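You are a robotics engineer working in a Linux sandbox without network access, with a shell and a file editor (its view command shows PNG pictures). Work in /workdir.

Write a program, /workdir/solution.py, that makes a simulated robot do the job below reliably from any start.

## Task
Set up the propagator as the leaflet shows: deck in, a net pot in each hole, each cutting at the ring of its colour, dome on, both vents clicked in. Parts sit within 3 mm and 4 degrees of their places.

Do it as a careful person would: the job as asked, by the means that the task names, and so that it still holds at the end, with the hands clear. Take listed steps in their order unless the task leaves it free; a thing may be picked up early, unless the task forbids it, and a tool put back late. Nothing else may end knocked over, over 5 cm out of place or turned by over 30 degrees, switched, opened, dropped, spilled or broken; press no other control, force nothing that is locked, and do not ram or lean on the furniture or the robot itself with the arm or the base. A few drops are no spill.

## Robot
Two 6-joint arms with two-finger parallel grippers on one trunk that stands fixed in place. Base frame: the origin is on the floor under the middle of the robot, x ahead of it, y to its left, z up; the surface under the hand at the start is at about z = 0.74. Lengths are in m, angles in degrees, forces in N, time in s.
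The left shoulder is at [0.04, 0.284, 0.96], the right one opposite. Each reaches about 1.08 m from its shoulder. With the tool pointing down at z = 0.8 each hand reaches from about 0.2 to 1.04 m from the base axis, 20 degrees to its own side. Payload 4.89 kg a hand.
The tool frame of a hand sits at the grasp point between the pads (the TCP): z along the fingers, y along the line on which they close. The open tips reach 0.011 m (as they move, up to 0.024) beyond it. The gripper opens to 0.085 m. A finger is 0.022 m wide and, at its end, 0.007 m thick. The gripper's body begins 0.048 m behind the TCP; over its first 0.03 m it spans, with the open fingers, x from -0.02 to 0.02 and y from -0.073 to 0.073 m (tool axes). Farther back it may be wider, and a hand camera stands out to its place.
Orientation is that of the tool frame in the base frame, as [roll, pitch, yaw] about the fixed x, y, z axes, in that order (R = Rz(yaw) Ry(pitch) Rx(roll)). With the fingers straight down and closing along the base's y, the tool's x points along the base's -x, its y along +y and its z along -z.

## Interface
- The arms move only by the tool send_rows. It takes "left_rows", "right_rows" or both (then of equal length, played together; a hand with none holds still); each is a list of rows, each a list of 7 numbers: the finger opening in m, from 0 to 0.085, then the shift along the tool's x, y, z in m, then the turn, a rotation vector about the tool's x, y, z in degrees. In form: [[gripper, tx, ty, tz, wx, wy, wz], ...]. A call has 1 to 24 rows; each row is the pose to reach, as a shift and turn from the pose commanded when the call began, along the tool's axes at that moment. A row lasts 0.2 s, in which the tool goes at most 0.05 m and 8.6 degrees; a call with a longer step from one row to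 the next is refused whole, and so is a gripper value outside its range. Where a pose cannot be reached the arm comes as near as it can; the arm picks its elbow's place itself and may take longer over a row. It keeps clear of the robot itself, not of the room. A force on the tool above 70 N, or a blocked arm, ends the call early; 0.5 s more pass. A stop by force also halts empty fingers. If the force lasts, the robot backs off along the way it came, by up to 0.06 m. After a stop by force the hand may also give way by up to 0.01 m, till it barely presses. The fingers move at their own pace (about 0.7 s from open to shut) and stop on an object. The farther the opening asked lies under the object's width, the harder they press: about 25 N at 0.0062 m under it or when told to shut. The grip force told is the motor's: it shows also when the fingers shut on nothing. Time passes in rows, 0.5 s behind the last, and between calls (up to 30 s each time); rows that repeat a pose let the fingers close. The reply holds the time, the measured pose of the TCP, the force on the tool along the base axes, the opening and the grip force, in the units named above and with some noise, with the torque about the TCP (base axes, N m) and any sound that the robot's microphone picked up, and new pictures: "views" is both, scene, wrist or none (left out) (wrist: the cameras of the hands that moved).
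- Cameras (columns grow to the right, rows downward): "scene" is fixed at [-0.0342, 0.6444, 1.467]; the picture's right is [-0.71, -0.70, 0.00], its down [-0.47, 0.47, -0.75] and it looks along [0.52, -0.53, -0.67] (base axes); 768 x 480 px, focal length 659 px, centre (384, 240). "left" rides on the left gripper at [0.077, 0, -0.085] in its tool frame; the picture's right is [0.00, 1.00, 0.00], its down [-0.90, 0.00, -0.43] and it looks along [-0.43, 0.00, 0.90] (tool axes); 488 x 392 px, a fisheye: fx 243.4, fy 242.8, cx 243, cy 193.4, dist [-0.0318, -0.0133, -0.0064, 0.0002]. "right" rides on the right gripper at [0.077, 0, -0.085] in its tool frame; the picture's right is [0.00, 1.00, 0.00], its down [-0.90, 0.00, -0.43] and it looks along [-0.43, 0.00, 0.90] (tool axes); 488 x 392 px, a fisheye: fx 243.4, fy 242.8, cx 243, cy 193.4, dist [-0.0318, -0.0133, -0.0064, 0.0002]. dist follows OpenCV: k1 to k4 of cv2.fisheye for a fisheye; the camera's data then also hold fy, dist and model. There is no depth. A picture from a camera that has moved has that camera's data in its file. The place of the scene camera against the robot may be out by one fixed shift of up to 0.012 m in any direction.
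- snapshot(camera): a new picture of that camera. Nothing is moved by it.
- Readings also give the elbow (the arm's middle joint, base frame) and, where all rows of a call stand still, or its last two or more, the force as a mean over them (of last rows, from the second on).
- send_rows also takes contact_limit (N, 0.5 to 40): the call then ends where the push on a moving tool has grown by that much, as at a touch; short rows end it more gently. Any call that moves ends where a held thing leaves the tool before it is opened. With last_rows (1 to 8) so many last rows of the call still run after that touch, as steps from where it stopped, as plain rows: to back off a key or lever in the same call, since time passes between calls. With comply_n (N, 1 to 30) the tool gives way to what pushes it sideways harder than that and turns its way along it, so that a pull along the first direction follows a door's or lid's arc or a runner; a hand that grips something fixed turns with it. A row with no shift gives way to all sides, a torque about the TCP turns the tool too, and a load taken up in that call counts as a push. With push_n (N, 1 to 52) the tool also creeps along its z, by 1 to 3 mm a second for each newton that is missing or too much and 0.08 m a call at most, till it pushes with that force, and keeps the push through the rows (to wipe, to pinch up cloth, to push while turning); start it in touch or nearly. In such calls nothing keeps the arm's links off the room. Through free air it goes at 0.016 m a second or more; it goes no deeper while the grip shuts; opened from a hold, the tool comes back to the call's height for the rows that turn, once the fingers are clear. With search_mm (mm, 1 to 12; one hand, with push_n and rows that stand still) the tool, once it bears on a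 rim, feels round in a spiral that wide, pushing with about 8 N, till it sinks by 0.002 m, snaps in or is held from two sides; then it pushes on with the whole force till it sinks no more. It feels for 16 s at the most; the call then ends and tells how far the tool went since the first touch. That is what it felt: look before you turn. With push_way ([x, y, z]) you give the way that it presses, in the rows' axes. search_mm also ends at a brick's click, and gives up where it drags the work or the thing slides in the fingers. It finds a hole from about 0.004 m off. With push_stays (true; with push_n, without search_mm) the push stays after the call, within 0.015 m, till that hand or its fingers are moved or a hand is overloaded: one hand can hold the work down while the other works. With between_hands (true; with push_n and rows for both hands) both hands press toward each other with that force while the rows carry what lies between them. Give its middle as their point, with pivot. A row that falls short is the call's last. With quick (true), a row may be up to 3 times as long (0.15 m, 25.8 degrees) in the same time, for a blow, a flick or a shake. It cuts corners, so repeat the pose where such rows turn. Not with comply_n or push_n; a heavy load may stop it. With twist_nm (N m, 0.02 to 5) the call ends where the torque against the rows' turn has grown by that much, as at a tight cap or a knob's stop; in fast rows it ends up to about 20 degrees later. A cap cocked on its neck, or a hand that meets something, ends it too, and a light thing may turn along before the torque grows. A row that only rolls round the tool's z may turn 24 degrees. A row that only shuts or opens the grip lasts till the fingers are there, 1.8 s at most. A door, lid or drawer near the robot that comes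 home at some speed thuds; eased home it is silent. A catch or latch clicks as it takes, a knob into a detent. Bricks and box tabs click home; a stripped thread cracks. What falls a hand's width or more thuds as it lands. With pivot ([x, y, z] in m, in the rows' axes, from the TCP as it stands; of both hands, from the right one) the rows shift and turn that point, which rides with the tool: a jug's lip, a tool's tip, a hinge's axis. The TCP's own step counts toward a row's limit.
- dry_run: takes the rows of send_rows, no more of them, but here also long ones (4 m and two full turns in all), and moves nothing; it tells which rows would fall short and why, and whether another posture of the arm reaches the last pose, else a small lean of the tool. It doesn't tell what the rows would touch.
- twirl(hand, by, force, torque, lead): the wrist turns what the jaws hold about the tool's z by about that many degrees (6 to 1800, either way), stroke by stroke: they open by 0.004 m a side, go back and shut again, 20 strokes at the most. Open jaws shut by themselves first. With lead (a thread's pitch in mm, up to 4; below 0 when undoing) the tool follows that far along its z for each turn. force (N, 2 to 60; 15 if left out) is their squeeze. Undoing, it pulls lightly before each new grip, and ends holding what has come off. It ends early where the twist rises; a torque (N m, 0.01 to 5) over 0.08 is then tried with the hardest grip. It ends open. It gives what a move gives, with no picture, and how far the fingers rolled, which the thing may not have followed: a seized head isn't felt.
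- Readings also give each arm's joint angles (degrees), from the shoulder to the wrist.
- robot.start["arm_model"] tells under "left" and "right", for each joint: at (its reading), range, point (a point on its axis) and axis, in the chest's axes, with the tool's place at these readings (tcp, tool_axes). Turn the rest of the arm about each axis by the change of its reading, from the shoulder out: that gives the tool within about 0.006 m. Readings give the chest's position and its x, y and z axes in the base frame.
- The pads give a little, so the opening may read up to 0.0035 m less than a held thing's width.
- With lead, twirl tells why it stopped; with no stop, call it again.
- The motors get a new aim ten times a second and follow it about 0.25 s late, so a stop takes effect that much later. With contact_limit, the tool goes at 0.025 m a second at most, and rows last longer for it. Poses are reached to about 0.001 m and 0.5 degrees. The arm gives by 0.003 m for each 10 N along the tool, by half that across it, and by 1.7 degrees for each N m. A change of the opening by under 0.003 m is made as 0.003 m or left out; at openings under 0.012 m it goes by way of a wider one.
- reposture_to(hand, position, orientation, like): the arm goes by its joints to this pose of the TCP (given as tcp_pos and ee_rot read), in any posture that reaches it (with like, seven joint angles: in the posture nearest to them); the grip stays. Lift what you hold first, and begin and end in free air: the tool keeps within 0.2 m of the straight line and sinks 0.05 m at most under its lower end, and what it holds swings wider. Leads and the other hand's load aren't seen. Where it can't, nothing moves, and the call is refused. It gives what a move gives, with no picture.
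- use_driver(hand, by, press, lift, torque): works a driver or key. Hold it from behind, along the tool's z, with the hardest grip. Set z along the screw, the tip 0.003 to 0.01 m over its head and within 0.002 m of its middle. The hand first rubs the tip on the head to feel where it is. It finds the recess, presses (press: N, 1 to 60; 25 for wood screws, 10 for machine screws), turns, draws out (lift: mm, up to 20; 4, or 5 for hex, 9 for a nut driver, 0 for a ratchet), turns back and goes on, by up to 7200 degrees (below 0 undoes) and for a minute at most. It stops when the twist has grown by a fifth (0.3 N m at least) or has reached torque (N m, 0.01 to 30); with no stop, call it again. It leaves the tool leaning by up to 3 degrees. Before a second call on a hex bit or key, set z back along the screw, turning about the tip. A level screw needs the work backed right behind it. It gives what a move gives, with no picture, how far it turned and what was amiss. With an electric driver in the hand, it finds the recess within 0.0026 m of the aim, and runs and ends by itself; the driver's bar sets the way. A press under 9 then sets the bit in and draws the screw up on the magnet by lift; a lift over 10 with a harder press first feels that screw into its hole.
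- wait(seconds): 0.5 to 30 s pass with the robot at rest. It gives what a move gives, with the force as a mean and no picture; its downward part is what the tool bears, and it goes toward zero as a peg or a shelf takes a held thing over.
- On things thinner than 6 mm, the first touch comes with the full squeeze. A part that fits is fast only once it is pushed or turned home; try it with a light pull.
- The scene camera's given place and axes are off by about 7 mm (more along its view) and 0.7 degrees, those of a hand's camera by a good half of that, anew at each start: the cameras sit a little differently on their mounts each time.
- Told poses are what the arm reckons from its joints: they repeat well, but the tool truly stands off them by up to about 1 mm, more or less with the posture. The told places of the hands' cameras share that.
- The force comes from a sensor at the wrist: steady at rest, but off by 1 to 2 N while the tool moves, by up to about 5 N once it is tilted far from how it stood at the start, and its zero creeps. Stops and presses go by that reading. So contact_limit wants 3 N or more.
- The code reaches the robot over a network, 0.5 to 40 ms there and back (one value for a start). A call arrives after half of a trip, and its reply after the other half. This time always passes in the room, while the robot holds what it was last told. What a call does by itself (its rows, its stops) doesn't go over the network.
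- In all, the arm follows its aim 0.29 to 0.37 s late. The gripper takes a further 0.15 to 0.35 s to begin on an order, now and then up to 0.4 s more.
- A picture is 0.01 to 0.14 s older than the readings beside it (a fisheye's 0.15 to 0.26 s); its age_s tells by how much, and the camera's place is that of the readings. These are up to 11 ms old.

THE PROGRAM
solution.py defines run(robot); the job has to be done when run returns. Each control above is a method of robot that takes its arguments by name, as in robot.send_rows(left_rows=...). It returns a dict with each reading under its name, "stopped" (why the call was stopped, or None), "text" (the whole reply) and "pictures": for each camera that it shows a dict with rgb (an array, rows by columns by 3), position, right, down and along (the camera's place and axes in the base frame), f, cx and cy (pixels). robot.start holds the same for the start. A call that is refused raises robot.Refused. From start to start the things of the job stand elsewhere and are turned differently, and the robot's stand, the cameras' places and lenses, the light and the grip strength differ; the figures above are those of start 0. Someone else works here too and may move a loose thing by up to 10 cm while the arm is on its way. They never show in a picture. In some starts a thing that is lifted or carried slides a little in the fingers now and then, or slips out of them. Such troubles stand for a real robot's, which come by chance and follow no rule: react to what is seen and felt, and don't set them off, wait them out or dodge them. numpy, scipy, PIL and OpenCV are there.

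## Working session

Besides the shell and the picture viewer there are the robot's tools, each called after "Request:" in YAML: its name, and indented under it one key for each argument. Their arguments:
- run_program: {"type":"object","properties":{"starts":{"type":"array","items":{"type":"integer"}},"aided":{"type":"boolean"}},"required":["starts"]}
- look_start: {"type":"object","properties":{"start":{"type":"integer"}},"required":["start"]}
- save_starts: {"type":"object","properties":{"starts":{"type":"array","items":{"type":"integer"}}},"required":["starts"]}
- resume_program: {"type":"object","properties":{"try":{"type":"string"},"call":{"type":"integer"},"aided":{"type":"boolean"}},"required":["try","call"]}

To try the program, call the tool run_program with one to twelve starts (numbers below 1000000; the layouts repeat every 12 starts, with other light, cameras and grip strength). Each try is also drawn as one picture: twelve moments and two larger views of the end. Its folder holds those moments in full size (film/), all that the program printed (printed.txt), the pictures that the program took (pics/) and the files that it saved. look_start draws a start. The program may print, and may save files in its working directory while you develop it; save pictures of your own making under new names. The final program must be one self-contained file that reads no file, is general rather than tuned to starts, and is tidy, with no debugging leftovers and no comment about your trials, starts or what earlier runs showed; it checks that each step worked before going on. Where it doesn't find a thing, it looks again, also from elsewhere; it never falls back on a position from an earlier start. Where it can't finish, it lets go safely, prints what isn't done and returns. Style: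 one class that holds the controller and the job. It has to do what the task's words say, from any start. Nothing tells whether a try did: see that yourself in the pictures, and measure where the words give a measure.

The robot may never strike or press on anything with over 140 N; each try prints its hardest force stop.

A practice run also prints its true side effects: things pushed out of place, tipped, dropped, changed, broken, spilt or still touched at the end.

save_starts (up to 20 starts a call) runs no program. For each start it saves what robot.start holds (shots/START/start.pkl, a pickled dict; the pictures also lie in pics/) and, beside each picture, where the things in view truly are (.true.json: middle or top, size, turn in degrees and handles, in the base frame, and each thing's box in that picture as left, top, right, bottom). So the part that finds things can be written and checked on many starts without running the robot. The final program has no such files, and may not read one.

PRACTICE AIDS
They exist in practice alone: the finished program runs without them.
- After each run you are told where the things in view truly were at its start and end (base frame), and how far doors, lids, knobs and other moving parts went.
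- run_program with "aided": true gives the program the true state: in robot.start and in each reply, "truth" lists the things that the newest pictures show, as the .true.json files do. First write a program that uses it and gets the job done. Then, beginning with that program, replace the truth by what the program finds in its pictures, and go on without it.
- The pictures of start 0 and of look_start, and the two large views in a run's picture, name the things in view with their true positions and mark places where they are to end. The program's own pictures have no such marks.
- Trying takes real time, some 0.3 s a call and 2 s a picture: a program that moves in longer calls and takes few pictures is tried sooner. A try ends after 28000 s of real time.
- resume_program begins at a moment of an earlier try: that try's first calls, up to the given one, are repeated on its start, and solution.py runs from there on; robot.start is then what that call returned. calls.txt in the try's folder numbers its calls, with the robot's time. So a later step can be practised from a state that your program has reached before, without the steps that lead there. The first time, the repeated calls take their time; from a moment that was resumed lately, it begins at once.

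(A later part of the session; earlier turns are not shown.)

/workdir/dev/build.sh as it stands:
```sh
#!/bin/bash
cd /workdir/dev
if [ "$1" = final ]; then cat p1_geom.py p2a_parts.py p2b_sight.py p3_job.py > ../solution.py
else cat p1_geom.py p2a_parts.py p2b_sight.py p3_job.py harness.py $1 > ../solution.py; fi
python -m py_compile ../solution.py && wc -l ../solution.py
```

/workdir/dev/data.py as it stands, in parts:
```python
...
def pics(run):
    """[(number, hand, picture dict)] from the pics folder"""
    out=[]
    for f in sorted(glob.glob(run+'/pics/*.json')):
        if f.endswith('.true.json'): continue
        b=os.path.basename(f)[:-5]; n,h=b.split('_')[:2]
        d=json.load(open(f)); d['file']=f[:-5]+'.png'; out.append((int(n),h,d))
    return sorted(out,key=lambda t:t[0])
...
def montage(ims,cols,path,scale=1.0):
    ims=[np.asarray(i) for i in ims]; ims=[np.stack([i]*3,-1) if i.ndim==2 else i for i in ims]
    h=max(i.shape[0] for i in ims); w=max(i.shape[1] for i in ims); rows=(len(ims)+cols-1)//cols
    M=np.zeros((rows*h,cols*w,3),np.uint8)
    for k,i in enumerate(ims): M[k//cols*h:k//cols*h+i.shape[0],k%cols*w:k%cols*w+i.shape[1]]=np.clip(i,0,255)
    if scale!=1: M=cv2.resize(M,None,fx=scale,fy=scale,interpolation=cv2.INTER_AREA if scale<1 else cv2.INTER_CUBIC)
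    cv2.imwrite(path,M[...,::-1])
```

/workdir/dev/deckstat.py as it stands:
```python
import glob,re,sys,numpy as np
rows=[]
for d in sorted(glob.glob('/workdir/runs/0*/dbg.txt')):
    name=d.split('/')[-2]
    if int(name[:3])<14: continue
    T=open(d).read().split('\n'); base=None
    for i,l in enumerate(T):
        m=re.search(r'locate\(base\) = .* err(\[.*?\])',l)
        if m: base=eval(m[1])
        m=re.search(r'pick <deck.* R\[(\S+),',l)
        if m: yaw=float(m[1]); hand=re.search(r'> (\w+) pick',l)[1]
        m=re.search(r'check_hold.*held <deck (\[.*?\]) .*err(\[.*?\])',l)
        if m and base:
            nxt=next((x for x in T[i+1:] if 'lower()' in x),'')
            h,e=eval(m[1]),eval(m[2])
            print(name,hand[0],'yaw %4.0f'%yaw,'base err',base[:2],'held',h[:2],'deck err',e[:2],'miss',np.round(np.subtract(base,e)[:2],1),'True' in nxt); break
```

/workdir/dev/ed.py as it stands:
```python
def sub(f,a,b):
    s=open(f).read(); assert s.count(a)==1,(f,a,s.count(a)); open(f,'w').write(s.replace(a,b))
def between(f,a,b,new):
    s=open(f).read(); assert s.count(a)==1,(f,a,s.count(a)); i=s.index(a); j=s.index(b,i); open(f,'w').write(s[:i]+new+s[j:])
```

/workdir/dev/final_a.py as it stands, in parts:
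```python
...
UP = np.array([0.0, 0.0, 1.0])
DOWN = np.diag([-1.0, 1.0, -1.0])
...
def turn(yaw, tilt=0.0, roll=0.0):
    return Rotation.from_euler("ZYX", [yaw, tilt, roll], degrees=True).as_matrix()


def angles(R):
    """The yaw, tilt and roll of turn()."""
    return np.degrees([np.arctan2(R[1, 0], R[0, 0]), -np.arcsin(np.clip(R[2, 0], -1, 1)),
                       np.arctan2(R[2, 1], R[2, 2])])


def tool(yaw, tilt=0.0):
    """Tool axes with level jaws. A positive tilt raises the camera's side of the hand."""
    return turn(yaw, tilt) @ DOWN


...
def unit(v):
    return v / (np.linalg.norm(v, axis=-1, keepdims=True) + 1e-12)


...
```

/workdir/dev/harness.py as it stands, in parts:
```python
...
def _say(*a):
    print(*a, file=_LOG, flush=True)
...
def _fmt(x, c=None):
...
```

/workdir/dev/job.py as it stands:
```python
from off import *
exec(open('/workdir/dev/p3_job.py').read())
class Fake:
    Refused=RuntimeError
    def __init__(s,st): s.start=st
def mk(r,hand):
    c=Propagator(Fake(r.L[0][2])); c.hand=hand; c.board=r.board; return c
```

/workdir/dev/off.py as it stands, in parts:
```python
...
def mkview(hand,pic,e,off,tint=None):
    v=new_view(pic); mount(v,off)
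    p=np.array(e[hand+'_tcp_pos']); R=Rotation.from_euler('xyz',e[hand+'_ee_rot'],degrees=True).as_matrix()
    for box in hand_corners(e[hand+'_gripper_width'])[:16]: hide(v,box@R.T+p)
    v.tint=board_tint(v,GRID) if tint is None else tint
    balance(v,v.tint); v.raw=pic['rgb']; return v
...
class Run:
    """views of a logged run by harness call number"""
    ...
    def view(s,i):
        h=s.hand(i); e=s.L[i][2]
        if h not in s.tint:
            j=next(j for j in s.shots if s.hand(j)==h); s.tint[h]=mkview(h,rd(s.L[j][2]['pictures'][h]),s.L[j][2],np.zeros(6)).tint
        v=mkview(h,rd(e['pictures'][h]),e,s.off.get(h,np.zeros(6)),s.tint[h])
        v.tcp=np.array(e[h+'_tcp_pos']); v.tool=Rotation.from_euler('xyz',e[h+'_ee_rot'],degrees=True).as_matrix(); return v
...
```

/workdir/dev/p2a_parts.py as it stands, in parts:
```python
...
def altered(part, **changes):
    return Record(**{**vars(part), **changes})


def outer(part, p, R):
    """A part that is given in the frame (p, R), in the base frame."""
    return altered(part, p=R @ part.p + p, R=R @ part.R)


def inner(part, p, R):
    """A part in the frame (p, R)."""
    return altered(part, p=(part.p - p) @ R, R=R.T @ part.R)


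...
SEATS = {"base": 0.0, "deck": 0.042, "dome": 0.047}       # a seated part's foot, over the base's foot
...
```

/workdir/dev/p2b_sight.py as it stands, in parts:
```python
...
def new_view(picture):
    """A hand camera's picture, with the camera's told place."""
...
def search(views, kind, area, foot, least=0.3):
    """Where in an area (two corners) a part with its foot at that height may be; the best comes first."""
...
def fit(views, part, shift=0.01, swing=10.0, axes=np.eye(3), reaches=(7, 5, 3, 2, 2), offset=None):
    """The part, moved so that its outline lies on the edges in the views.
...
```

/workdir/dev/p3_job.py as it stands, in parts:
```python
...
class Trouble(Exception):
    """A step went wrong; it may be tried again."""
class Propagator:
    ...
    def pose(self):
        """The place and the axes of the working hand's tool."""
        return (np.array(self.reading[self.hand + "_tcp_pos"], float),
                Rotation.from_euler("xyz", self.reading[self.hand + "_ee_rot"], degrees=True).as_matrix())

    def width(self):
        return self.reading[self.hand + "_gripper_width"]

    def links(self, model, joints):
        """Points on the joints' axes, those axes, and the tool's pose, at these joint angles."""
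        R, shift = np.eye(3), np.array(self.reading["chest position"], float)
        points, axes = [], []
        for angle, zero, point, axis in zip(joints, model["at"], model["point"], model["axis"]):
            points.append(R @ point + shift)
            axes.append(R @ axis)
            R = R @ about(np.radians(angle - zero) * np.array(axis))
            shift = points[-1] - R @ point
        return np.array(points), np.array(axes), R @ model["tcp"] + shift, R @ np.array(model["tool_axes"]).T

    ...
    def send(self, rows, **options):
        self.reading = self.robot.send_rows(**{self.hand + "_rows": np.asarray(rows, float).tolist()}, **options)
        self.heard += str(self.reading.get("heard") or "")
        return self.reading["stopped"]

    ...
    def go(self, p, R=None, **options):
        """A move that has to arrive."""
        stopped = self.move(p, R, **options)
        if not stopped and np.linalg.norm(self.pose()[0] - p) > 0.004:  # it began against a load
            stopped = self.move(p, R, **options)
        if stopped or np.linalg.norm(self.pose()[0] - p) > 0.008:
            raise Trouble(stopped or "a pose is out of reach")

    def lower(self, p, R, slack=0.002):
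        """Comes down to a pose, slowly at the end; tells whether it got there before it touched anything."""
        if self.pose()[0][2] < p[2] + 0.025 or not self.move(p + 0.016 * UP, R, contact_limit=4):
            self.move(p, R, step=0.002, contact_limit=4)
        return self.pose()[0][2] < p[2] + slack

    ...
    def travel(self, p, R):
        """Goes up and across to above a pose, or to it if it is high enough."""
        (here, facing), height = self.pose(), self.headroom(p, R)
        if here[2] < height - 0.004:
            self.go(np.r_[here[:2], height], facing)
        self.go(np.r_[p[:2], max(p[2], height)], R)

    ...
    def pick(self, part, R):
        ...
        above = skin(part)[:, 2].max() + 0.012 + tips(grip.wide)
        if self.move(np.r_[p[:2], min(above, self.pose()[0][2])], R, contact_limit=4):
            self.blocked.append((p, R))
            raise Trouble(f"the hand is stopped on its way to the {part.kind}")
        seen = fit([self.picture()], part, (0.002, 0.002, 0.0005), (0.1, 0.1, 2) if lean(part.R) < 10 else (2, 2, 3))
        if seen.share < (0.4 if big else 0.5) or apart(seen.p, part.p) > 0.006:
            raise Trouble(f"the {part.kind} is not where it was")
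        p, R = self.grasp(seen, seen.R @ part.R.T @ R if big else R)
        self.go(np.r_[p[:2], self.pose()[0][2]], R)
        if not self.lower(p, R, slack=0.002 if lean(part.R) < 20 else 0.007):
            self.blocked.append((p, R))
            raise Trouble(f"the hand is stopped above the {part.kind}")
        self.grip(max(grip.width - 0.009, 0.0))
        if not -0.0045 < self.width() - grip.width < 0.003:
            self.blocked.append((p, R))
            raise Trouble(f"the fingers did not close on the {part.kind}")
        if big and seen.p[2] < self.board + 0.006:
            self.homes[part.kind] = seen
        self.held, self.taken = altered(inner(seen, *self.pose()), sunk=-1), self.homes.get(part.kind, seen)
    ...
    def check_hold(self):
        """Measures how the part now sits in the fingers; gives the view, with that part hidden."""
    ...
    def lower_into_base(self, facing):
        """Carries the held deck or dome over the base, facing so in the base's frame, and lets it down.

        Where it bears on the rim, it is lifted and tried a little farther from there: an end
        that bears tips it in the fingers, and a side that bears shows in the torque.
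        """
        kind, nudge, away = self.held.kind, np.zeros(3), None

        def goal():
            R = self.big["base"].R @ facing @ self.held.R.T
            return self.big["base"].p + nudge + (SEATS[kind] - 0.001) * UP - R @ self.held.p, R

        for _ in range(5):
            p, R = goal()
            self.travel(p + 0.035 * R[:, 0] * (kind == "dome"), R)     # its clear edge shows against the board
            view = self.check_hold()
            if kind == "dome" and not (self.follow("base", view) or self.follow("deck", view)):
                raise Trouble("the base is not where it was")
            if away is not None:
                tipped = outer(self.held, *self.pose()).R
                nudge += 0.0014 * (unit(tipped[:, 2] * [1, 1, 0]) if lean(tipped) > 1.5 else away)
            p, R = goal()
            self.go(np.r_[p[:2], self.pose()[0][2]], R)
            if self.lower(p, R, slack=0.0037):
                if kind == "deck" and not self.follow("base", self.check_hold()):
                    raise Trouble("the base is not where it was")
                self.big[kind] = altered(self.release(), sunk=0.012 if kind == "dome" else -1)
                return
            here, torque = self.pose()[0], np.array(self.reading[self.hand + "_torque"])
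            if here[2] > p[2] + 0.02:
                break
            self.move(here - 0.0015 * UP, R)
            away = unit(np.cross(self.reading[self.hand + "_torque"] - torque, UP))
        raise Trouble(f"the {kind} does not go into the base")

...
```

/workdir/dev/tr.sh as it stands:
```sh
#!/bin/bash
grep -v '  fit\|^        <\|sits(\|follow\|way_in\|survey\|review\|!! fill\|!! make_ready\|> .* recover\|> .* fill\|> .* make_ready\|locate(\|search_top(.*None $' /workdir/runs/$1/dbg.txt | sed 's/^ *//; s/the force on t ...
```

```bash
cd /workdir/dev; sed -i "s/base=None/base=None; hand='?'; yaw=0/" deckstat.py; python deckstat.py
```

```text
014_start24 ? yaw    0 base err [0.2, 1.0] held [0.0, -0.2] deck err [-0.3, 1.8] miss [ 0.5 -0.8] True
014_start25 ? yaw    0 base err [0.8, -1.7] held [-0.1, -0.1] deck err [-0.5, -1.7] miss [1.3 0. ] True
014_start26 ? yaw    0 base err [1.3, -0.6] held [0.2, -0.4] deck err [1.0, 0.2] miss [ 0.3 -0.8] True
014_start27 ? yaw    0 base err [0.3, 0.9] held [-0.2, 0.4] deck err [-0.1, 0.7] miss [0.4 0.2] True
014_start29 ? yaw    0 base err [1.0, 0.2] held [-0.4, 1.1] deck err [1.3, 0.6] miss [-0.3 -0.4] True
014_start30 ? yaw    0 base err [-1.4, -0.4] held [0.3, -1.2] deck err [-1.6, 0.5] miss [ 0.2 -0.9] True
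015_start28 ? yaw    0 base err [1.5, -1.8] held [-0.1, 0.3] deck err [0.3, -1.9] miss [1.2 0.1] True
015_start31 ? yaw    0 base err [1.2, 0.1] held [0.5, -0.8] deck err [0.8, 1.4] miss [ 0.4 -1.3] True
015_start32 ? yaw    0 base err [0.7, -1.3] held [0.4, 1.4] deck err [1.5, -1.2] miss [-0.8 -0.1] True
015_start33 ? yaw    0 base err [-0.3, 0.1] held [-0.9, 1.3] deck err [1.1, 0.3] miss [-1.4 -0.2] True
015_start34 ? yaw    0 base err [-0.5, -0.1] held [-0.5, 0.9] deck err [-0.7, -0.4] miss [0.2 0.3] True
015_start35 ? yaw    0 base err [1.5, 0.7] held [-0.8, -0.2] deck err [0.4, 0.7] miss [1.1 0. ] True
015_start37 ? yaw    0 base err [1.5, -1.5] held [-0.0, 0.0] deck err [1.1, -1.1] miss [ 0.4 -0.4] True
015_start39 ? yaw    0 base err [0.9, -0.5] held [-0.1, -0.5] deck err [0.3, -0.4] miss [ 0.6 -0.1] True
015_start42 ? yaw    0 base err [-0.9, -0.2] held [0.0, -1.1] deck err [-0.9, -0.2] miss [0. 0.] True
016_start48 r yaw  -89 base err [-0.4, -0.9] held [0.0, -0.5] deck err [-0.5, -0.8] miss [ 0.1 -0.1] True
016_start49 r yaw   90 base err [-0.2, 0.4] held [-0.2, 0.1] deck err [0.1, 0.5] miss [-0.3 -0.1] True
016_start50 r yaw  -90 base err [-0.2, -1.2] held [0.2, -1.0] deck err [-0.3, 0.0] miss [ 0.1 -1.2] True
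016_start51 r yaw   90 base err [1.7, 0.1] held [-0.3, -0.9] deck err [0.8, 0.8] miss [ 0.9 -0.7] True
016_start52 r yaw  -90 base err [0.1, 0.7] held [-0.7, -0.5] deck err [-0.7, 0.8] miss [ 0.8 -0.1] True
016_start53 r yaw  -91 base err [1.2, -0.6] held [-0.4, 1.0] deck err [1.2, -0.5] miss [ 0.  -0.1] True
017_start54 r yaw  -90 base err [0.5, -1.4] held [-0.7, 0.2] deck err [0.6, -1.1] miss [-0.1 -0.3] True
017_start55 r yaw   66 base err [-0.7, -1.2] held [-0.5, 0.7] deck err [-0.1, -0.4] miss [-0.6 -0.8] False
017_start56 r yaw  -90 base err [-1.2, 0.2] held [-1.0, -0.8] deck err [-0.8, -0.1] miss [-0.4  0.3] True
017_start57 r yaw  -91 base err [-0.6, -0.8] held [-0.4, -0.4] deck err [-0.6, -0.1] miss [ 0.  -0.7] True
017_start58 r yaw   80 base err [0.2, -1.6] held [-0.2, 0.5] deck err [-0.5, -1.2] miss [ 0.7 -0.4] True
017_start61 r yaw  -90 base err [0.5, 0.3] held [0.4, -0.6] deck err [-0.1, 0.7] miss [ 0.6 -0.4] True
018_start59 r yaw  -90 base err [-0.1, 0.9] held [0.3, -0.4] deck err [-0.7, 0.2] miss [0.6 0.7] True
018_start60 r yaw  -89 base err [0.7, 0.7] held [0.4, -0.0] deck err [-0.2, 0.3] miss [0.9 0.4] True
018_start62 r yaw   90 base err [-1.1, -0.2] held [-0.1, 1.2] deck err [-1.7, 0.4] miss [ 0.6 -0.6] True
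018_start63 r yaw   90 base err [0.4, 0.7] held [-0.4, -0.0] deck err [0.1, 1.3] miss [ 0.3 -0.6] True
018_start64 r yaw   90 base err [1.1, -0.3] held [-0.3, -1.1] deck err [0.5, 0.7] miss [ 0.6 -1. ] True
018_start65 r yaw  -90 base err [1.0, 0.2] held [-0.2, 0.8] deck err [0.2, 0.3] miss [ 0.8 -0.1] True
023_start98 r yaw  -90 base err [1.5, 0.5] held [-0.2, 1.1] deck err [1.5, -0.2] miss [0.  0.7] True
```

```bash
cd /workdir/dev; cat > stopdeck.py <<'EOF'

def PRESET(c):
    todo, grasps, move = c.to_do, c.grasps, c.move
    c.to_do = lambda: {} if 'deck' in c.assembled or c.robot.n > 95 else todo()
    c.grasps = lambda part, *a: [R for R in grasps(part, *a) if angles(R @ DOWN)[0] > 0]
    def m(p, R=None, **o):
        r = move(p, R, **o)
        if c.held and c.pose()[0][2] < .87: _say('     move', _fmt(p), _fmt(c.pose()[0]), _fmt(c.pose()[1]), c.reading['right_wrist_force'], c.reading['right_torque'], c.width())
        return r
    c.move = m
EOF
./build.sh stopdeck.py
```

```text
1496 ../solution.py
```

Request:
run_program:
  starts: [98]
  aided: true

```text
start 98: the program ran to its end; ended at 114 s after 62 calls; force stops 0; side effects: none; picture: runs/024_start98/film.png
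truly, at the start (base frame, m): green propagator base middle [0.64, 0.04, 0.777], turned -90.0 degrees; grey cell deck middle [0.645, -0.225, 0.762], turned -90.0 degrees; black net pot middle [0.507, 0.441, 0.768], turned 34.0 degrees; lime cutting middle [0.543, -0.181, 0.801], turned 92.0 degrees; black net pot middle [0.43, 0.364, 0.768], turned -150.0 degrees; lime cutting middle [0.476, -0.438, 0.756], turned -6.0 degrees; black net pot middle [0.485, 0.299, 0.768], turned -90.0 degrees; marbled cutting middle [0.514, -0.071, 0.801], turned 92.0 degrees; black net pot middle [0.485, 0.236, 0.768], turned -90.0 degrees; marbled cutting middle [0.444, -0.197, 0.801], turned -165.0 degrees; black net pot middle [0.434, 0.171, 0.768], turned 177.0 degrees; purple cutting middle [0.442, -0.126, 0.801], turned -153.0 degrees; black net pot middle [0.485, 0.11, 0.768], turned -90.0 degrees; purple cutting middle [0.427, -0.33, 0.801], turned -33.0 degrees; clear propagator dome middle [0.641, 0.284, 0.809], turned 33.0 degrees; orange air vent middle [0.488, 0.053, 0.758], turned -105.0 degrees
truly, at the end (base frame, m): green propagator base middle [0.64, 0.04, 0.777], turned -90.0 degrees; grey cell deck middle [0.641, 0.039, 0.804], turned -90.0 degrees; black net pot middle [0.507, 0.441, 0.768], turned 34.0 degrees; lime cutting middle [0.543, -0.181, 0.801], turned 92.0 degrees; black net pot middle [0.43, 0.364, 0.768], turned -150.0 degrees; lime cutting middle [0.476, -0.438, 0.756], turned -6.0 degrees; black net pot middle [0.485, 0.299, 0.768], turned -90.0 degrees; marbled cutting middle [0.514, -0.071, 0.801], turned 92.0 degrees; black net pot middle [0.485, 0.236, 0.768], turned -90.0 degrees; marbled cutting middle [0.444, -0.197, 0.801], turned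 -165.0 degrees; black net pot middle [0.434, 0.171, 0.768], turned 177.0 degrees; purple cutting middle [0.442, -0.126, 0.801], turned -152.0 degrees; black net pot middle [0.485, 0.11, 0.768], turned -90.0 degrees; purple cutting middle [0.427, -0.33, 0.801], turned -33.0 degrees; clear propagator dome middle [0.641, 0.284, 0.809], turned 34.0 degrees; orange air vent middle [0.488, 0.053, 0.758], turned -105.0 degrees
The propagator is set up.
```

```bash
cd /workdir/dev; ./build.sh final; grep -v '  fit\|^        <\|survey' /workdir/runs/024_start98/dbg.txt | sed 's/^ *//; s/the force on the tool changed by as much as/force/; s/; the commanded.*//' | cut -c1-200 | sed -n 6,70p
```

```text
1409 ../solution.py
[39] locate(base) = <base [641.4, 40.5, 749.0] y90.2 l0.0 s0.96 err[1.4, 0.5, 0.5] t0> 
[39 71s] > right pick <deck [646.3, -224.4, 749.1] y90.1 l0.0 s0.99 err[1.3, 0.6, 0.6] t0> R[90.1, -0.0, 0.0]
[45] lower() = True [645.6, -224.2, 783.8] f[0.6, -0.2, 0.5] t[0.03, 0.09, 0.01]
move [645.5, -224.2, 813.8] [645.5, -224.3, 814.2] R[89.7, -0.1, -0.5] [0.1, -0.6, -1.0] [0.06, 0.01, -0.01] 0.006
[47] pick() = None held <deck [0.2, -0.0, 34.6] y180.0 l179.9 s1.00> w6.0 -> <deck [645.8, -224.4, 779.6] y89.7 l0.5 s1.00 err[-0.3, 0.6, 0.1] t0>
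[50] check_hold() = view held <deck [0.0, -0.8, 34.6] y179.9 l180.0 s1.00> w6.0 -> <deck [641.4, 40.7, 862.6] y90.3 l0.3 s1.00 err[1.4, 0.7, 0.1] t0>
move [640.6, 40.5, 840.6] [640.5, 40.8, 841.1] R[90.2, -0.4, -0.4] [0.1, -0.3, -0.4] [0.02, 0.0, 0.02] 0.006
[53] STOPPED  9 (right hand): force  [0.6408 0.0403 0.8259] [ 0.3 -0.3 -0.2]
move [640.6, 40.5, 824.6] [640.8, 40.3, 825.9] R[90.1, -0.1, 0.0] [0.3, -0.3, -0.2] [0.05, 0.03, 0.03] 0.006
[53] lower() = True [640.8, 40.3, 825.9] f[0.3, -0.3, -0.2] t[0.05, 0.03, 0.03]
[54] check_hold() = view held <deck [0.1, -0.4, 34.6] y179.9 l180.0 s1.00> w6.0 -> <deck [641.3, 40.4, 791.2] y90.2 l0.1 s1.00 err[0.4, 1.3, 0.7] t0>
[54] follow(base) = True 
[56] release() = <deck [641.3, 40.4, 791.2] y90.2 l0.1 s1.00 err[0.4, 1.3, 0.7] t0> 
[61] locate(deck) = <deck [642.0, 40.2, 791.1] y90.2 l0.0 s0.98 err[1.0, 1.2, 0.6] t0> 
END calls 62 sim 114 s real 170 s
```

```bash
cd /workdir/dev; cat > t.py <<'EOF'
from job import *
r=Run('024_start98'); i=r.shots[-1]; e=r.L[i][2]; pic=e['pictures']['right']
v=r.view(i); Mp=(v.told_p-v.tcp)@v.tool; MR=v.tool.T@v.told_R; tint=r.tint['right']
P={n:d for n,h,d in pics('/workdir/runs/022_start98') if h=='right'}
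ims=[]
for n in (154,163,171,179,186,194,232,241,248,256,263,270,308,317,321):
    d=rd(P[n]); w=new_view(d); R=w.told_R@MR.T; p=w.told_p-R@Mp
    e={'right_tcp_pos':p,'right_ee_rot':Rotation.from_matrix(R).as_euler('xyz',degrees=True),'right_gripper_width':.006 if p[2]>.815 else .05}
    w=mkview('right',d,e,r.off['right'],tint)
    if p[2]>.815:
        part=outer(Record(kind='deck',p=np.array([0,0,.0345]),R=DOWN@turn(0)),p,R); part.R=part.R if part.R[1,0]>0 else part.R@turn(180)
        f=fit([w],part,(.002,.0007,.004),(2,4,2),axes=R,reaches=(9,7,5,3,2,2)); h=inner(f,p,R)
        print(n,(p*1000).round(1),angles(R@DOWN).round(1),'held',(h.p*1000).round(1),'world',(f.p*1000).round(1),angles(f.R).round(1),round(f.share,2))
    else:
        f=fit([w],Record(kind='deck',p=np.array([.646,-.2245,.749]),R=turn(90)),(.003,.003,.001),(1,1,3)); print(n,'pick',(p*1000).round(1),(f.p*1000).round(1),angles(f.R).round(1),round(f.share,2))
    if n in (163,171,194,241,270,321): ims.append(d['rgb'])
montage(ims,3,'/tmp/m.png',.8)
EOF
export OMP_NUM_THREADS=1 OPENBLAS_NUM_THREADS=1; timeout 200 python t.py; sed -n 140,182p /workdir/runs/022_start98/calls.txt | awk '{printf "%s:%s ", $1,$2}'
```

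```text
154 pick [ 648.  -225.7  809.7] [ 647.7 -225.1  749.4] [90.  0. -0.] 1.0
163 [642.   39.7 896.6] [89.9  0.1  0.2] held [-0.3 -0.5 34.1] world [642.5  39.9 862.6] [90.1  0.1  0.2] 1.0
171 [641.6  40.9 858.7] [90.   0.1 -0.1] held [-0.3 -0.6 34.1] world [642.2  41.1 824.6] [90.2  0.1 -0.2] 1.0
179 [643.5  40.1 859.2] [90.   0.5 -0.1] held [-0.3 -0.7 34.1] world [644.3  40.2 825. ] [90.2  0.4 -0.6] 1.0
186 [642.2  38.9 858.8] [90.   0.5 -0.1] held [-0.3 -0.6 34.1] world [642.8  38.8 824.7] [90.2  0.5 -0.2] 1.0
194 [644.3  38.8 859.4] [90.  -0.   0.1] held [-0.3 -0.6 34.1] world [644.8  39.1 825.4] [90.2 -0.1 -0.1] 1.0
232 pick [ 648.2 -224.9  808.9] [ 647.5 -224.5  749.2] [89.9 -0.  -0.1] 1.0
241 [641.8  40.4 896.7] [90.1 -0.2 -0.2] held [-0.3 -0.5 33.9] world [642.5  40.8 862.8] [90.3 -0.2 -0.2] 1.0
248 [642.2  40.6 858.7] [90.   0.4 -0.2] held [-0.3 -0.6 33.9] world [642.9  40.7 824.8] [90.2  0.3 -0.3] 1.0
256 [641.5  42.6 859.5] [90.1  0.2  0.3] held [-0.4 -0.6 33.9] world [641.9  42.8 825.5] [90.3  0.   0.1] 1.0
263 [642.2  44.1 859.2] [89.6  0.4 -0.1] held [-0.4 -0.5 33.9] world [642.8  44.2 825.2] [89.8  0.2 -0.1] 1.0
270 [642.6  43.3 858.1] [90.1  0.3  0. ] held [-0.4 -0.6 33.9] world [643.1  43.5 824.2] [90.3  0.  -0. ] 1.0
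308 pick [ 647.7 -225.4  808.9] [ 647.3 -224.4  749.1] [89.9  0.  -0.1] 1.0
317 [643.7  40.  897.3] [90.   0.   0.2] held [-0.5 -0.5 33.5] world [644.1  40.5 863.8] [90.1 -0.3  0.3] 1.0
321 [641.6  40.7 824.7] [90.   0.2 -0.1] held [-0.5 -0.5 33.5] world [642.2  41.1 791.1] [90.2 -0.1 -0. ] 1.0
140:259.1 141:259.9 142:260.8 143:262.1 144:263.3 145:264.1 146:264.9 147:265.8 148:266.6 149:267.4 150:268.9 151:269.9 152:270.8 153:271.6 154:272.4 155:273.2 156:274.1 157:275.7 158:276.7 159:277.6 160:278.4 161:279.2 162:280.0 163:280.9 164:282.2 165:283.5 166:284.3 167:285.3 168:287.3 169:291.9 170:294.1 171:295.3 172:296.5 173:297.7 174:298.6 175:301.8 176:302.6 177:305.4 178:306.3 179:309.9 180:310.7 181:312.6 182:313.4 
```

View /tmp/m.png

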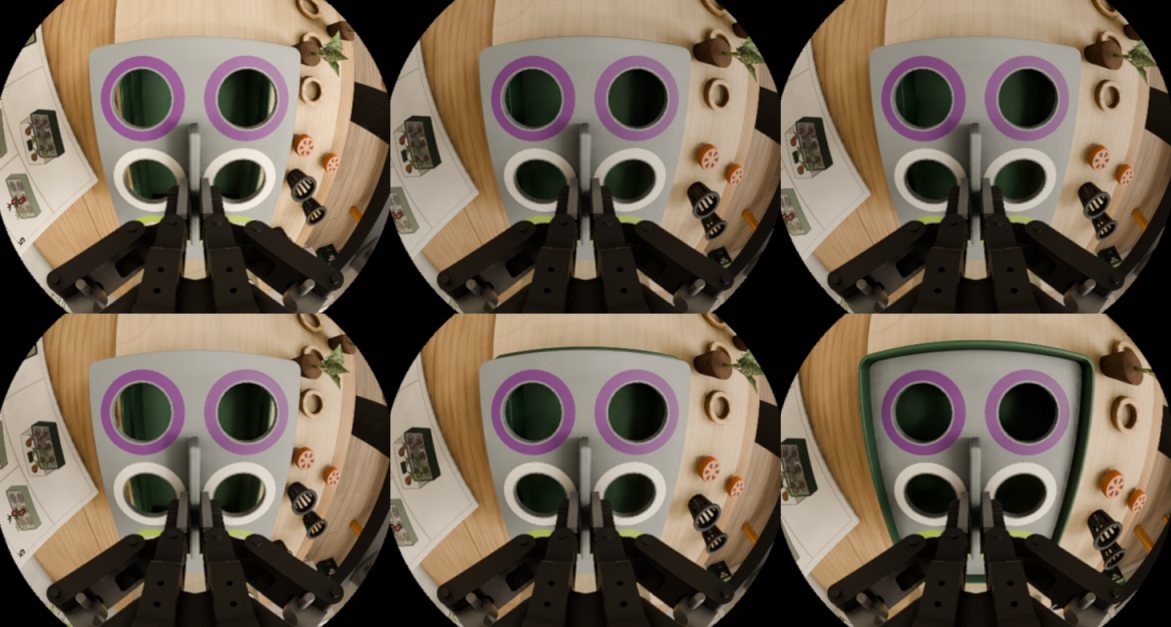

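```bash
cd /workdir/dev; cat > exp.py <<'EOF'

def PRESET(c):
    todo, lib = c.to_do, c.lower_into_base
    c.to_do = lambda: {} if 'deck' in c.assembled or c.robot.n > 200 else todo()
    def ft(tag): _say('  EXP', tag, _fmt(c.pose()[0]), c.reading['right_wrist_force'], c.reading['right_torque'])
    def exp(facing):
        for off in ((2.5, 0), (-4, 0), (-1, 3), (-1, -3), (2, 2.5), (1.2, 0)):
            R = c.big['base'].R @ facing @ c.held.R.T
            p = c.big['base'].p + np.r_[off, 0] / 1000 + (SEATS['deck'] - 0.001) * UP - R @ c.held.p
            c.travel(p, R); c.check_hold(); ft('free %s' % (off,))
            ok = c.lower(p, R, slack=.0037); ft('stop %s' % ok)
            if ok: continue
            here = c.pose()[0]
            c.move(here - .0015 * UP, R); ft('1.5')
            c.send([[c.opening['right'], 0, 0, 0, 0, 0, 0]] * 3); ft('mean')
            c.move(here - .003 * UP, R); ft('3.0')
            c.send([[c.opening['right'], 0, 0, 0, 0, 0, 0]] * 3); ft('mean')
        lib(facing)
    c.lower_into_base = exp
EOF
./build.sh exp.py
```

```text
1505 ../solution.py
```

Request:
run_program:
  starts: [98]
  aided: true

```text
start 98: the program ran to its end; ended at 168 s after 115 calls; force stops 0; side effects: none; picture: runs/025_start98/film.png
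truly, at the start (base frame, m): green propagator base middle [0.64, 0.04, 0.777], turned -90.0 degrees; grey cell deck middle [0.645, -0.225, 0.762], turned -90.0 degrees; black net pot middle [0.507, 0.441, 0.768], turned 34.0 degrees; lime cutting middle [0.543, -0.181, 0.801], turned 92.0 degrees; black net pot middle [0.43, 0.364, 0.768], turned -150.0 degrees; lime cutting middle [0.476, -0.438, 0.756], turned -6.0 degrees; black net pot middle [0.485, 0.299, 0.768], turned -90.0 degrees; marbled cutting middle [0.514, -0.071, 0.801], turned 92.0 degrees; black net pot middle [0.485, 0.236, 0.768], turned -90.0 degrees; marbled cutting middle [0.444, -0.197, 0.801], turned -165.0 degrees; black net pot middle [0.434, 0.171, 0.768], turned 177.0 degrees; purple cutting middle [0.442, -0.126, 0.801], turned -153.0 degrees; black net pot middle [0.485, 0.11, 0.768], turned -90.0 degrees; purple cutting middle [0.427, -0.33, 0.801], turned -33.0 degrees; clear propagator dome middle [0.641, 0.284, 0.809], turned 33.0 degrees; orange air vent middle [0.488, 0.053, 0.758], turned -105.0 degrees
truly, at the end (base frame, m): green propagator base middle [0.641, 0.04, 0.777], turned -90.0 degrees; grey cell deck middle [0.641, 0.04, 0.804], turned -90.0 degrees; black net pot middle [0.507, 0.441, 0.768], turned 34.0 degrees; lime cutting middle [0.543, -0.181, 0.801], turned 92.0 degrees; black net pot middle [0.43, 0.364, 0.768], turned -150.0 degrees; lime cutting middle [0.476, -0.438, 0.756], turned -6.0 degrees; black net pot middle [0.485, 0.299, 0.768], turned -90.0 degrees; marbled cutting middle [0.514, -0.071, 0.801], turned 92.0 degrees; black net pot middle [0.485, 0.236, 0.768], turned -90.0 degrees; marbled cutting middle [0.444, -0.197, 0.801], turned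 -165.0 degrees; black net pot middle [0.434, 0.171, 0.768], turned 177.0 degrees; purple cutting middle [0.442, -0.126, 0.801], turned -153.0 degrees; black net pot middle [0.485, 0.11, 0.768], turned -90.0 degrees; purple cutting middle [0.427, -0.33, 0.801], turned -33.0 degrees; clear propagator dome middle [0.641, 0.284, 0.809], turned 33.0 degrees; orange air vent middle [0.488, 0.053, 0.758], turned -105.0 degrees
The propagator is set up.
```

```bash
cd /workdir/dev; ./build.sh final; grep 'EXP\|check_hold\|locate(base' /workdir/runs/025_start98/dbg.txt | sed 's/^ *//; s/check_hold() = view held.*-> //' | cut -c1-120
```

```text
1409 ../solution.py
[19] locate(base) = <base [641.4, 40.6, 749.3] y89.9 l0.0 s0.96 err[1.4, 0.6, 0.8] t0> 
[39] locate(base) = <base [641.4, 40.7, 749.3] y89.9 l0.0 s0.88 err[1.4, 0.7, 0.8] t0> 
[50] <deck [644.5, 40.5, 865.1] y90.0 l0.6 s1.00 err[0.6, 0.3, 0.6] t0>
EXP free (2.5, 0) [644.2, 40.5, 899.6] [0.2, -0.1, -0.7] [0.0, 0.02, 0.01]
EXP stop False [644.6, 40.3, 840.0] [0.1, -0.1, -0.5] [0.0, 0.03, 0.0]
EXP 1.5 [644.7, 40.5, 839.6] [0.5, -0.4, 1.6] [0.24, -0.22, -0.06]
EXP mean [644.4, 40.5, 839.6] [0.7, -0.5, 2.1] [0.26, -0.19, -0.07]
EXP 3.0 [644.6, 40.9, 839.2] [-1.2, -1.5, 5.3] [0.3, -0.36, 0.0]
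EXP mean [644.6, 40.9, 839.1] [-0.8, -1.1, 5.0] [0.33, -0.32, -0.02]
[59] <deck [638.3, 41.0, 824.8] y89.6 l0.5 s1.00 err[1.3, -0.1, 0.3] t1>
EXP free (-4, 0) [637.3, 40.7, 859.7] [0.3, -0.1, -1.0] [0.01, 0.04, 0.01]
EXP stop False [637.1, 41.0, 839.9] [0.2, -0.4, 0.4] [0.13, 0.09, 0.04]
EXP 1.5 [637.2, 41.0, 839.4] [0.5, -0.8, 2.2] [0.2, 0.25, 0.04]
EXP mean [637.1, 41.2, 839.5] [0.6, 0.0, 1.6] [0.19, 0.17, -0.02]
EXP 3.0 [636.9, 41.0, 838.8] [0.0, -1.1, 6.0] [0.22, 0.48, 0.12]
EXP mean [637.0, 41.0, 838.4] [0.4, -1.3, 6.4] [0.22, 0.49, 0.11]
[68] <deck [640.0, 44.0, 824.9] y89.6 l0.5 s1.00 err[1.0, -0.1, 0.4] t0>
EXP free (-1, 3) [639.4, 44.0, 859.6] [-0.2, -0.3, -0.9] [0.04, -0.02, 0.03]
EXP stop False [639.4, 44.1, 840.1] [0.3, -0.5, 0.8] [0.19, 0.04, 0.01]
EXP 1.5 [639.7, 43.9, 839.8] [0.7, 0.6, 3.1] [0.44, 0.06, 0.1]
EXP mean [639.7, 43.8, 839.7] [0.5, 0.7, 3.2] [0.42, 0.05, 0.05]
EXP 3.0 [640.2, 44.0, 838.4] [-0.5, -2.1, 5.8] [0.57, 0.08, 0.06]
EXP mean [640.2, 44.1, 838.3] [-0.4, -1.7, 5.5] [0.58, 0.05, 0.07]
[77] <deck [641.2, 38.2, 825.1] y89.8 l1.6 s1.00 err[1.2, -0.2, 0.6] t1>
EXP free (-1, -3) [640.6, 38.1, 859.5] [0.0, -0.2, -0.8] [0.01, 0.02, 0.01]
EXP stop False [639.4, 37.7, 841.2] [-0.1, -0.4, -0.9] [0.05, 0.0, 0.03]
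EXP 1.5 [639.8, 37.7, 841.3] [1.1, -0.2, 2.3] [-0.23, -0.03, 0.1]
EXP mean [639.6, 37.7, 841.1] [1.2, -0.1, 2.4] [-0.28, -0.04, 0.11]
EXP 3.0 [639.3, 37.9, 839.4] [0.4, 0.8, 5.2] [-0.52, 0.01, 0.07]
EXP mean [639.2, 37.9, 839.3] [1.0, 0.6, 4.8] [-0.48, 0.05, 0.07]
[86] <deck [644.1, 43.0, 826.8] y89.8 l1.7 s1.00 err[1.1, 0.4, 0.2] t2>
EXP free (2, 2.5) [643.1, 44.2, 861.2] [0.0, -0.5, -1.1] [0.07, 0.04, 0.02]
EXP stop False [643.3, 44.6, 843.7] [0.0, 0.1, 0.4] [0.17, -0.02, -0.04]
EXP 1.5 [643.4, 44.5, 843.5] [0.6, -0.4, 2.4] [0.29, 0.05, 0.0]
EXP mean [643.3, 44.5, 843.4] [0.6, 0.0, 2.6] [0.32, 0.03, -0.01]
EXP 3.0 [643.2, 43.9, 842.0] [-0.2, -1.4, 5.6] [0.56, 0.04, 0.02]
EXP mean [643.2, 44.0, 842.0] [-0.2, -1.4, 5.4] [0.56, 0.01, 0.02]
[94] <deck [643.0, 41.3, 827.1] y89.8 l0.6 s1.00 err[0.9, 0.2, -0.4] t0>
EXP free (1.2, 0) [641.9, 41.4, 861.4] [0.1, -0.1, -1.1] [-0.01, 0.02, 0.02]
EXP stop False [641.1, 41.4, 836.0] [0.3, 0.0, -1.2] [-0.04, 0.12, 0.02]
EXP 1.5 [641.0, 41.2, 834.2] [-3.0, -0.8, 0.4] [-0.02, 0.11, 0.02]
EXP mean [641.1, 41.2, 834.2] [-3.0, -0.7, 0.1] [-0.01, 0.11, 0.04]
EXP 3.0 [641.2, 41.3, 833.1] [-3.0, -0.9, 0.0] [0.05, 0.11, 0.05]
EXP mean [641.2, 41.3, 833.0] [-2.7, -0.6, -0.3] [0.01, 0.1, 0.05]
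[103] <deck [641.3, 41.1, 824.6] y89.9 l0.2 s1.00 err[0.4, 0.1, 0.1] t0>
[107] <deck [641.7, 40.2, 791.2] y90.0 l0.3 s1.00 err[0.7, 0.2, -0.3] t0>
```

```bash
cd /workdir/dev; cat > e.py <<'EOF'
from ed import *
f='p3_job.py'
sub(f,'''    def links(self, model''','''    def load(self):
        """The force on the tool, and its torque about the foot of the held part."""
        force = np.array(self.reading[self.hand + "_wrist_force"], float)
        return np.array([force, self.reading[self.hand + "_torque"] - np.cross(self.pose()[1] @ self.held.p, force)])

    def links(self, model''')
sub(f,'''        Where it bears on the rim, it is lifted and tried a little farther from there: an end
        that bears tips it in the fingers, and a side that bears shows in the torque.
''','''        Where it is stopped, it is lifted and tried a little farther from there. A wall that it rubs shows
        in the force, and a rim that it bears on in the torque, or by tipping it in the fingers.
''')
sub(f,'''            self.go(np.r_[p[:2], self.pose()[0][2]], R)
            if self.lower(p, R, slack=0.0037):''','''            self.go(np.r_[p[:2], self.pose()[0][2]], R)
            free = self.load()
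            if self.lower(p, R, slack=0.0037):''')
between(f,'''            here, torque = self.pose()[0], np.array''','''        raise Trouble(f"the {kind} does not go into the base")''','''            if self.pose()[0][2] > p[2] + 0.02:
                break
            self.move(np.r_[p[:2], self.pose()[0][2] - 0.0025], R)
            force, torque = self.load() - free
            away = unit(force * [1, 1, 0] + np.cross(torque, UP) / 0.08)
''')
sub(f,'''        for _ in range(5):
            p, R = goal()''','''        for _ in range(6):
            p, R = goal()''')
EOF
python e.py
cat > exp.py <<'EOF'

class Done(Exception): pass
def PRESET(c):
    todo, lib, follow, release, load = c.to_do, c.lower_into_base, c.follow, c.release, c.load
    c.to_do = lambda: {k: v for k, v in todo().items() if k in ('the first look', 'the deck', 'the dome') and c.robot.n < 700}
    c.review = lambda: False
    def ld():
        r = load(); _say('  LOAD', _fmt(c.pose()[0]), r[0].round(1), r[1].round(2)); return r
    c.load = ld
    def done(): raise Done
    def exp(facing):
        kind = c.held.kind; base = altered(c.big['base']); deck = c.big.get('deck')
        for off in ((1.5, 0), (3, 0), (-3.5, 0), (0, 3), (0, -3), (2.5, 2.5), (-2, 1)):
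            d = np.r_[off, 0] / 1000; _say('  EXP', kind, off)
            def fol(k, v):
                r = follow(k, v)
                if r and kind == 'dome': c.big['base'] = altered(c.big['base'], p=c.big['base'].p + d)
                return r
            c.follow, c.release = fol, done
            c.big['base'] = altered(base, p=base.p + d)
            try: lib(facing)
            except Done: _say('  EXP ok')
            except Trouble: _say('  EXP FAILED')
            c.big['base'] = altered(base)
            if deck: c.big['deck'] = deck
        c.follow, c.release = follow, release
        lib(facing)
    c.lower_into_base = exp
EOF
./build.sh exp.py
```

```text
1520 ../solution.py
```

Request:
run_program:
  starts: [98]
  aided: true

```text
start 98: the program ran to its end; ended at 574 s after 425 calls; force stops 0; side effects: none; picture: runs/026_start98/film.png
truly, at the start (base frame, m): green propagator base middle [0.64, 0.04, 0.777], turned -90.0 degrees; grey cell deck middle [0.645, -0.225, 0.762], turned -90.0 degrees; black net pot middle [0.507, 0.441, 0.768], turned 34.0 degrees; lime cutting middle [0.543, -0.181, 0.801], turned 92.0 degrees; black net pot middle [0.43, 0.364, 0.768], turned -150.0 degrees; lime cutting middle [0.476, -0.438, 0.756], turned -6.0 degrees; black net pot middle [0.485, 0.299, 0.768], turned -90.0 degrees; marbled cutting middle [0.514, -0.071, 0.801], turned 92.0 degrees; black net pot middle [0.485, 0.236, 0.768], turned -90.0 degrees; marbled cutting middle [0.444, -0.197, 0.801], turned -165.0 degrees; black net pot middle [0.434, 0.171, 0.768], turned 177.0 degrees; purple cutting middle [0.442, -0.126, 0.801], turned -153.0 degrees; black net pot middle [0.485, 0.11, 0.768], turned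 -90.0 degrees; purple cutting middle [0.427, -0.33, 0.801], turned -33.0 degrees; clear propagator dome middle [0.641, 0.284, 0.809], turned 33.0 degrees; orange air vent middle [0.488, 0.053, 0.758], turned -105.0 degrees
truly, at the end (base frame, m): green propagator base middle [0.64, 0.04, 0.777], turned -90.0 degrees; grey cell deck middle [0.641, 0.04, 0.804], turned -90.0 degrees; black net pot middle [0.507, 0.441, 0.768], turned 34.0 degrees; lime cutting middle [0.543, -0.181, 0.801], turned 92.0 degrees; black net pot middle [0.43, 0.364, 0.768], turned -150.0 degrees; lime cutting middle [0.476, -0.438, 0.756], turned -6.0 degrees; black net pot middle [0.485, 0.299, 0.768], turned -90.0 degrees; marbled cutting middle [0.514, -0.071, 0.801], turned 92.0 degrees; black net pot middle [0.485, 0.236, 0.768], turned -90.0 degrees; marbled cutting middle [0.444, -0.197, 0.801], turned -165.0 degrees; black net pot middle [0.434, 0.171, 0.768], turned 177.0 degrees; purple cutting middle [0.442, -0.126, 0.801], turned -152.0 degrees; black net pot middle [0.485, 0.11, 0.768], turned -90.0 degrees; purple cutting middle [0.427, -0.33, 0.801], turned -33.0 degrees; clear propagator dome middle [0.641, 0.041, 0.856], turned 90.0 degrees; orange air vent middle [0.488, 0.053, 0.758], turned -105.0 degrees
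The propagator is set up.
```

```bash
cd /workdir/dev; ./build.sh final; cat > expsum.py <<'EOF'
import sys,re,numpy as np
out='';free=None;k=0
for l in open('/workdir/runs/%s/dbg.txt'%sys.argv[1]):
    if 'EXP' in l: out+=('\n' if '(' in l else ' ')+l.strip()[4:]
    if 'LOAD' in l: cur=[np.array([float(x) for x in re.findall(r'-?[\d.]+',g)]) for g in re.findall(r'\[(.*?)\]',l)]
    if 'lower()' in l and 'free' in dir() and out: free=cur; out+=' | %.1f %.1f %s'%(*cur[0][:2],'in' if 'True' in l else 'z%.0f'%eval(re.search(r'(\[[^\]]*\]) f',l)[1])[2]); k='False' in l
    elif 'LOAD' in l and k: k=0; out+=' f%s m%s'%((cur[1]-free[1])[:2].round().astype(int).tolist(),(np.cross(cur[2]-free[2],[0,0,1])/.08)[:2].round().astype(int).tolist())
    if '!!' in l: out+=l.strip()
print(out)
EOF
python expsum.py 026_start98
```

```text
1415 ../solution.py

deck (1.5, 0) | 642.2 41.3 z840 f[1, 0] m[-2, 1] | 640.7 41.8 z833 f[0, 0] m[0, 2] | 640.5 43.4 z840 f[-1, -1] m[0, -5] | 641.1 42.4 in ok
deck (3, 0) | 644.0 40.9 z840 f[0, 0] m[-3, -2] | 643.1 41.0 z840 f[-1, 0] m[-4, 3] | 641.2 40.9 z838 f[-3, 1] m[0, 1] | 640.3 41.8 in ok
deck (-3.5, 0) | 637.1 41.4 z839 f[0, 1] m[4, 1] | 638.4 41.5 z839 f[0, -1] m[4, -3] | 639.3 40.7 in ok
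deck (0, 3) | 640.6 44.9 z840 f[0, -1] m[0, -5] | 641.1 42.9 z840 f[0, -1] m[1, -6] | 640.7 41.5 in ok
deck (0, -3) | 640.2 38.4 z839 f[0, -1] m[0, 4] | 640.3 39.3 z833 f[0, 3] m[0, 1] | 640.9 40.5 in ok
deck (2.5, 2.5) | 643.6 43.4 z840 f[-1, 1] m[0, -3] | 642.7 42.3 z841 f[-2, -2] m[-4, -4] | 641.2 42.2 in ok
deck (-2, 1) | 638.5 42.6 z840 f[-1, -4] m[2, -5] | 639.1 40.8 in ok | 640.6 41.5 in | 640.6 41.5 in
dome (1.5, 0) | 642.8 39.9 z932 f[0, 1] m[-3, 1] | 640.0 40.2 in ok
dome (3, 0) | 643.7 40.2 z932 f[-1, -1] m[-4, -5] | 642.0 39.0 z933 f[0, 0] m[-4, -5] | 640.9 37.7 z933 f[0, 1] m[4, 5] | 643.1 39.3 z933 f[0, 0] m[-3, -3] | 641.8 37.9 z934 f[1, 1] m[0, 1] | 642.1 39.3 z933 f[0, 0] m[-5, -3] FAILED
dome (-3.5, 0) | 635.6 39.9 z932 f[1, -1] m[5, -5] | 638.9 40.0 in ok
dome (0, 3) | 641.2 43.6 z934 f[0, 0] m[-1, -4] | 640.7 42.5 z933 f[0, 0] m[-2, -1] | 639.1 42.3 in ok
dome (0, -3) | 640.9 37.8 z932 f[-3, 1] m[-5, 4] | 640.6 37.6 z932 f[-1, 0] m[0, 8] | 639.3 39.4 in ok
dome (2.5, 2.5) | 643.0 42.3 z934 f[0, 1] m[0, -2] | 644.2 41.7 z934 f[0, 0] m[-4, -2] | 643.0 40.6 z932 f[-1, 0] m[-4, -3] | 640.8 40.0 z933 f[0, 1] m[2, 0] | 642.4 42.0 z933 f[-1, 0] m[-4, -3] | 641.8 40.8 in ok
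dome (-2, 1) | 639.2 41.8 in ok | 640.7 40.7 in
```

```bash
cd /workdir/dev; ./build.sh final; cp ../solution.py final_b.py; awk 'length>120' ../solution.py | wc -l; grep -c "HARNESS\|PRESET\|open(" ../solution.py; md5sum ../solution.py
```

```text
1415 ../solution.py
0
0
8b34fc19001c77529e5efc26b202b358  ../solution.py
```

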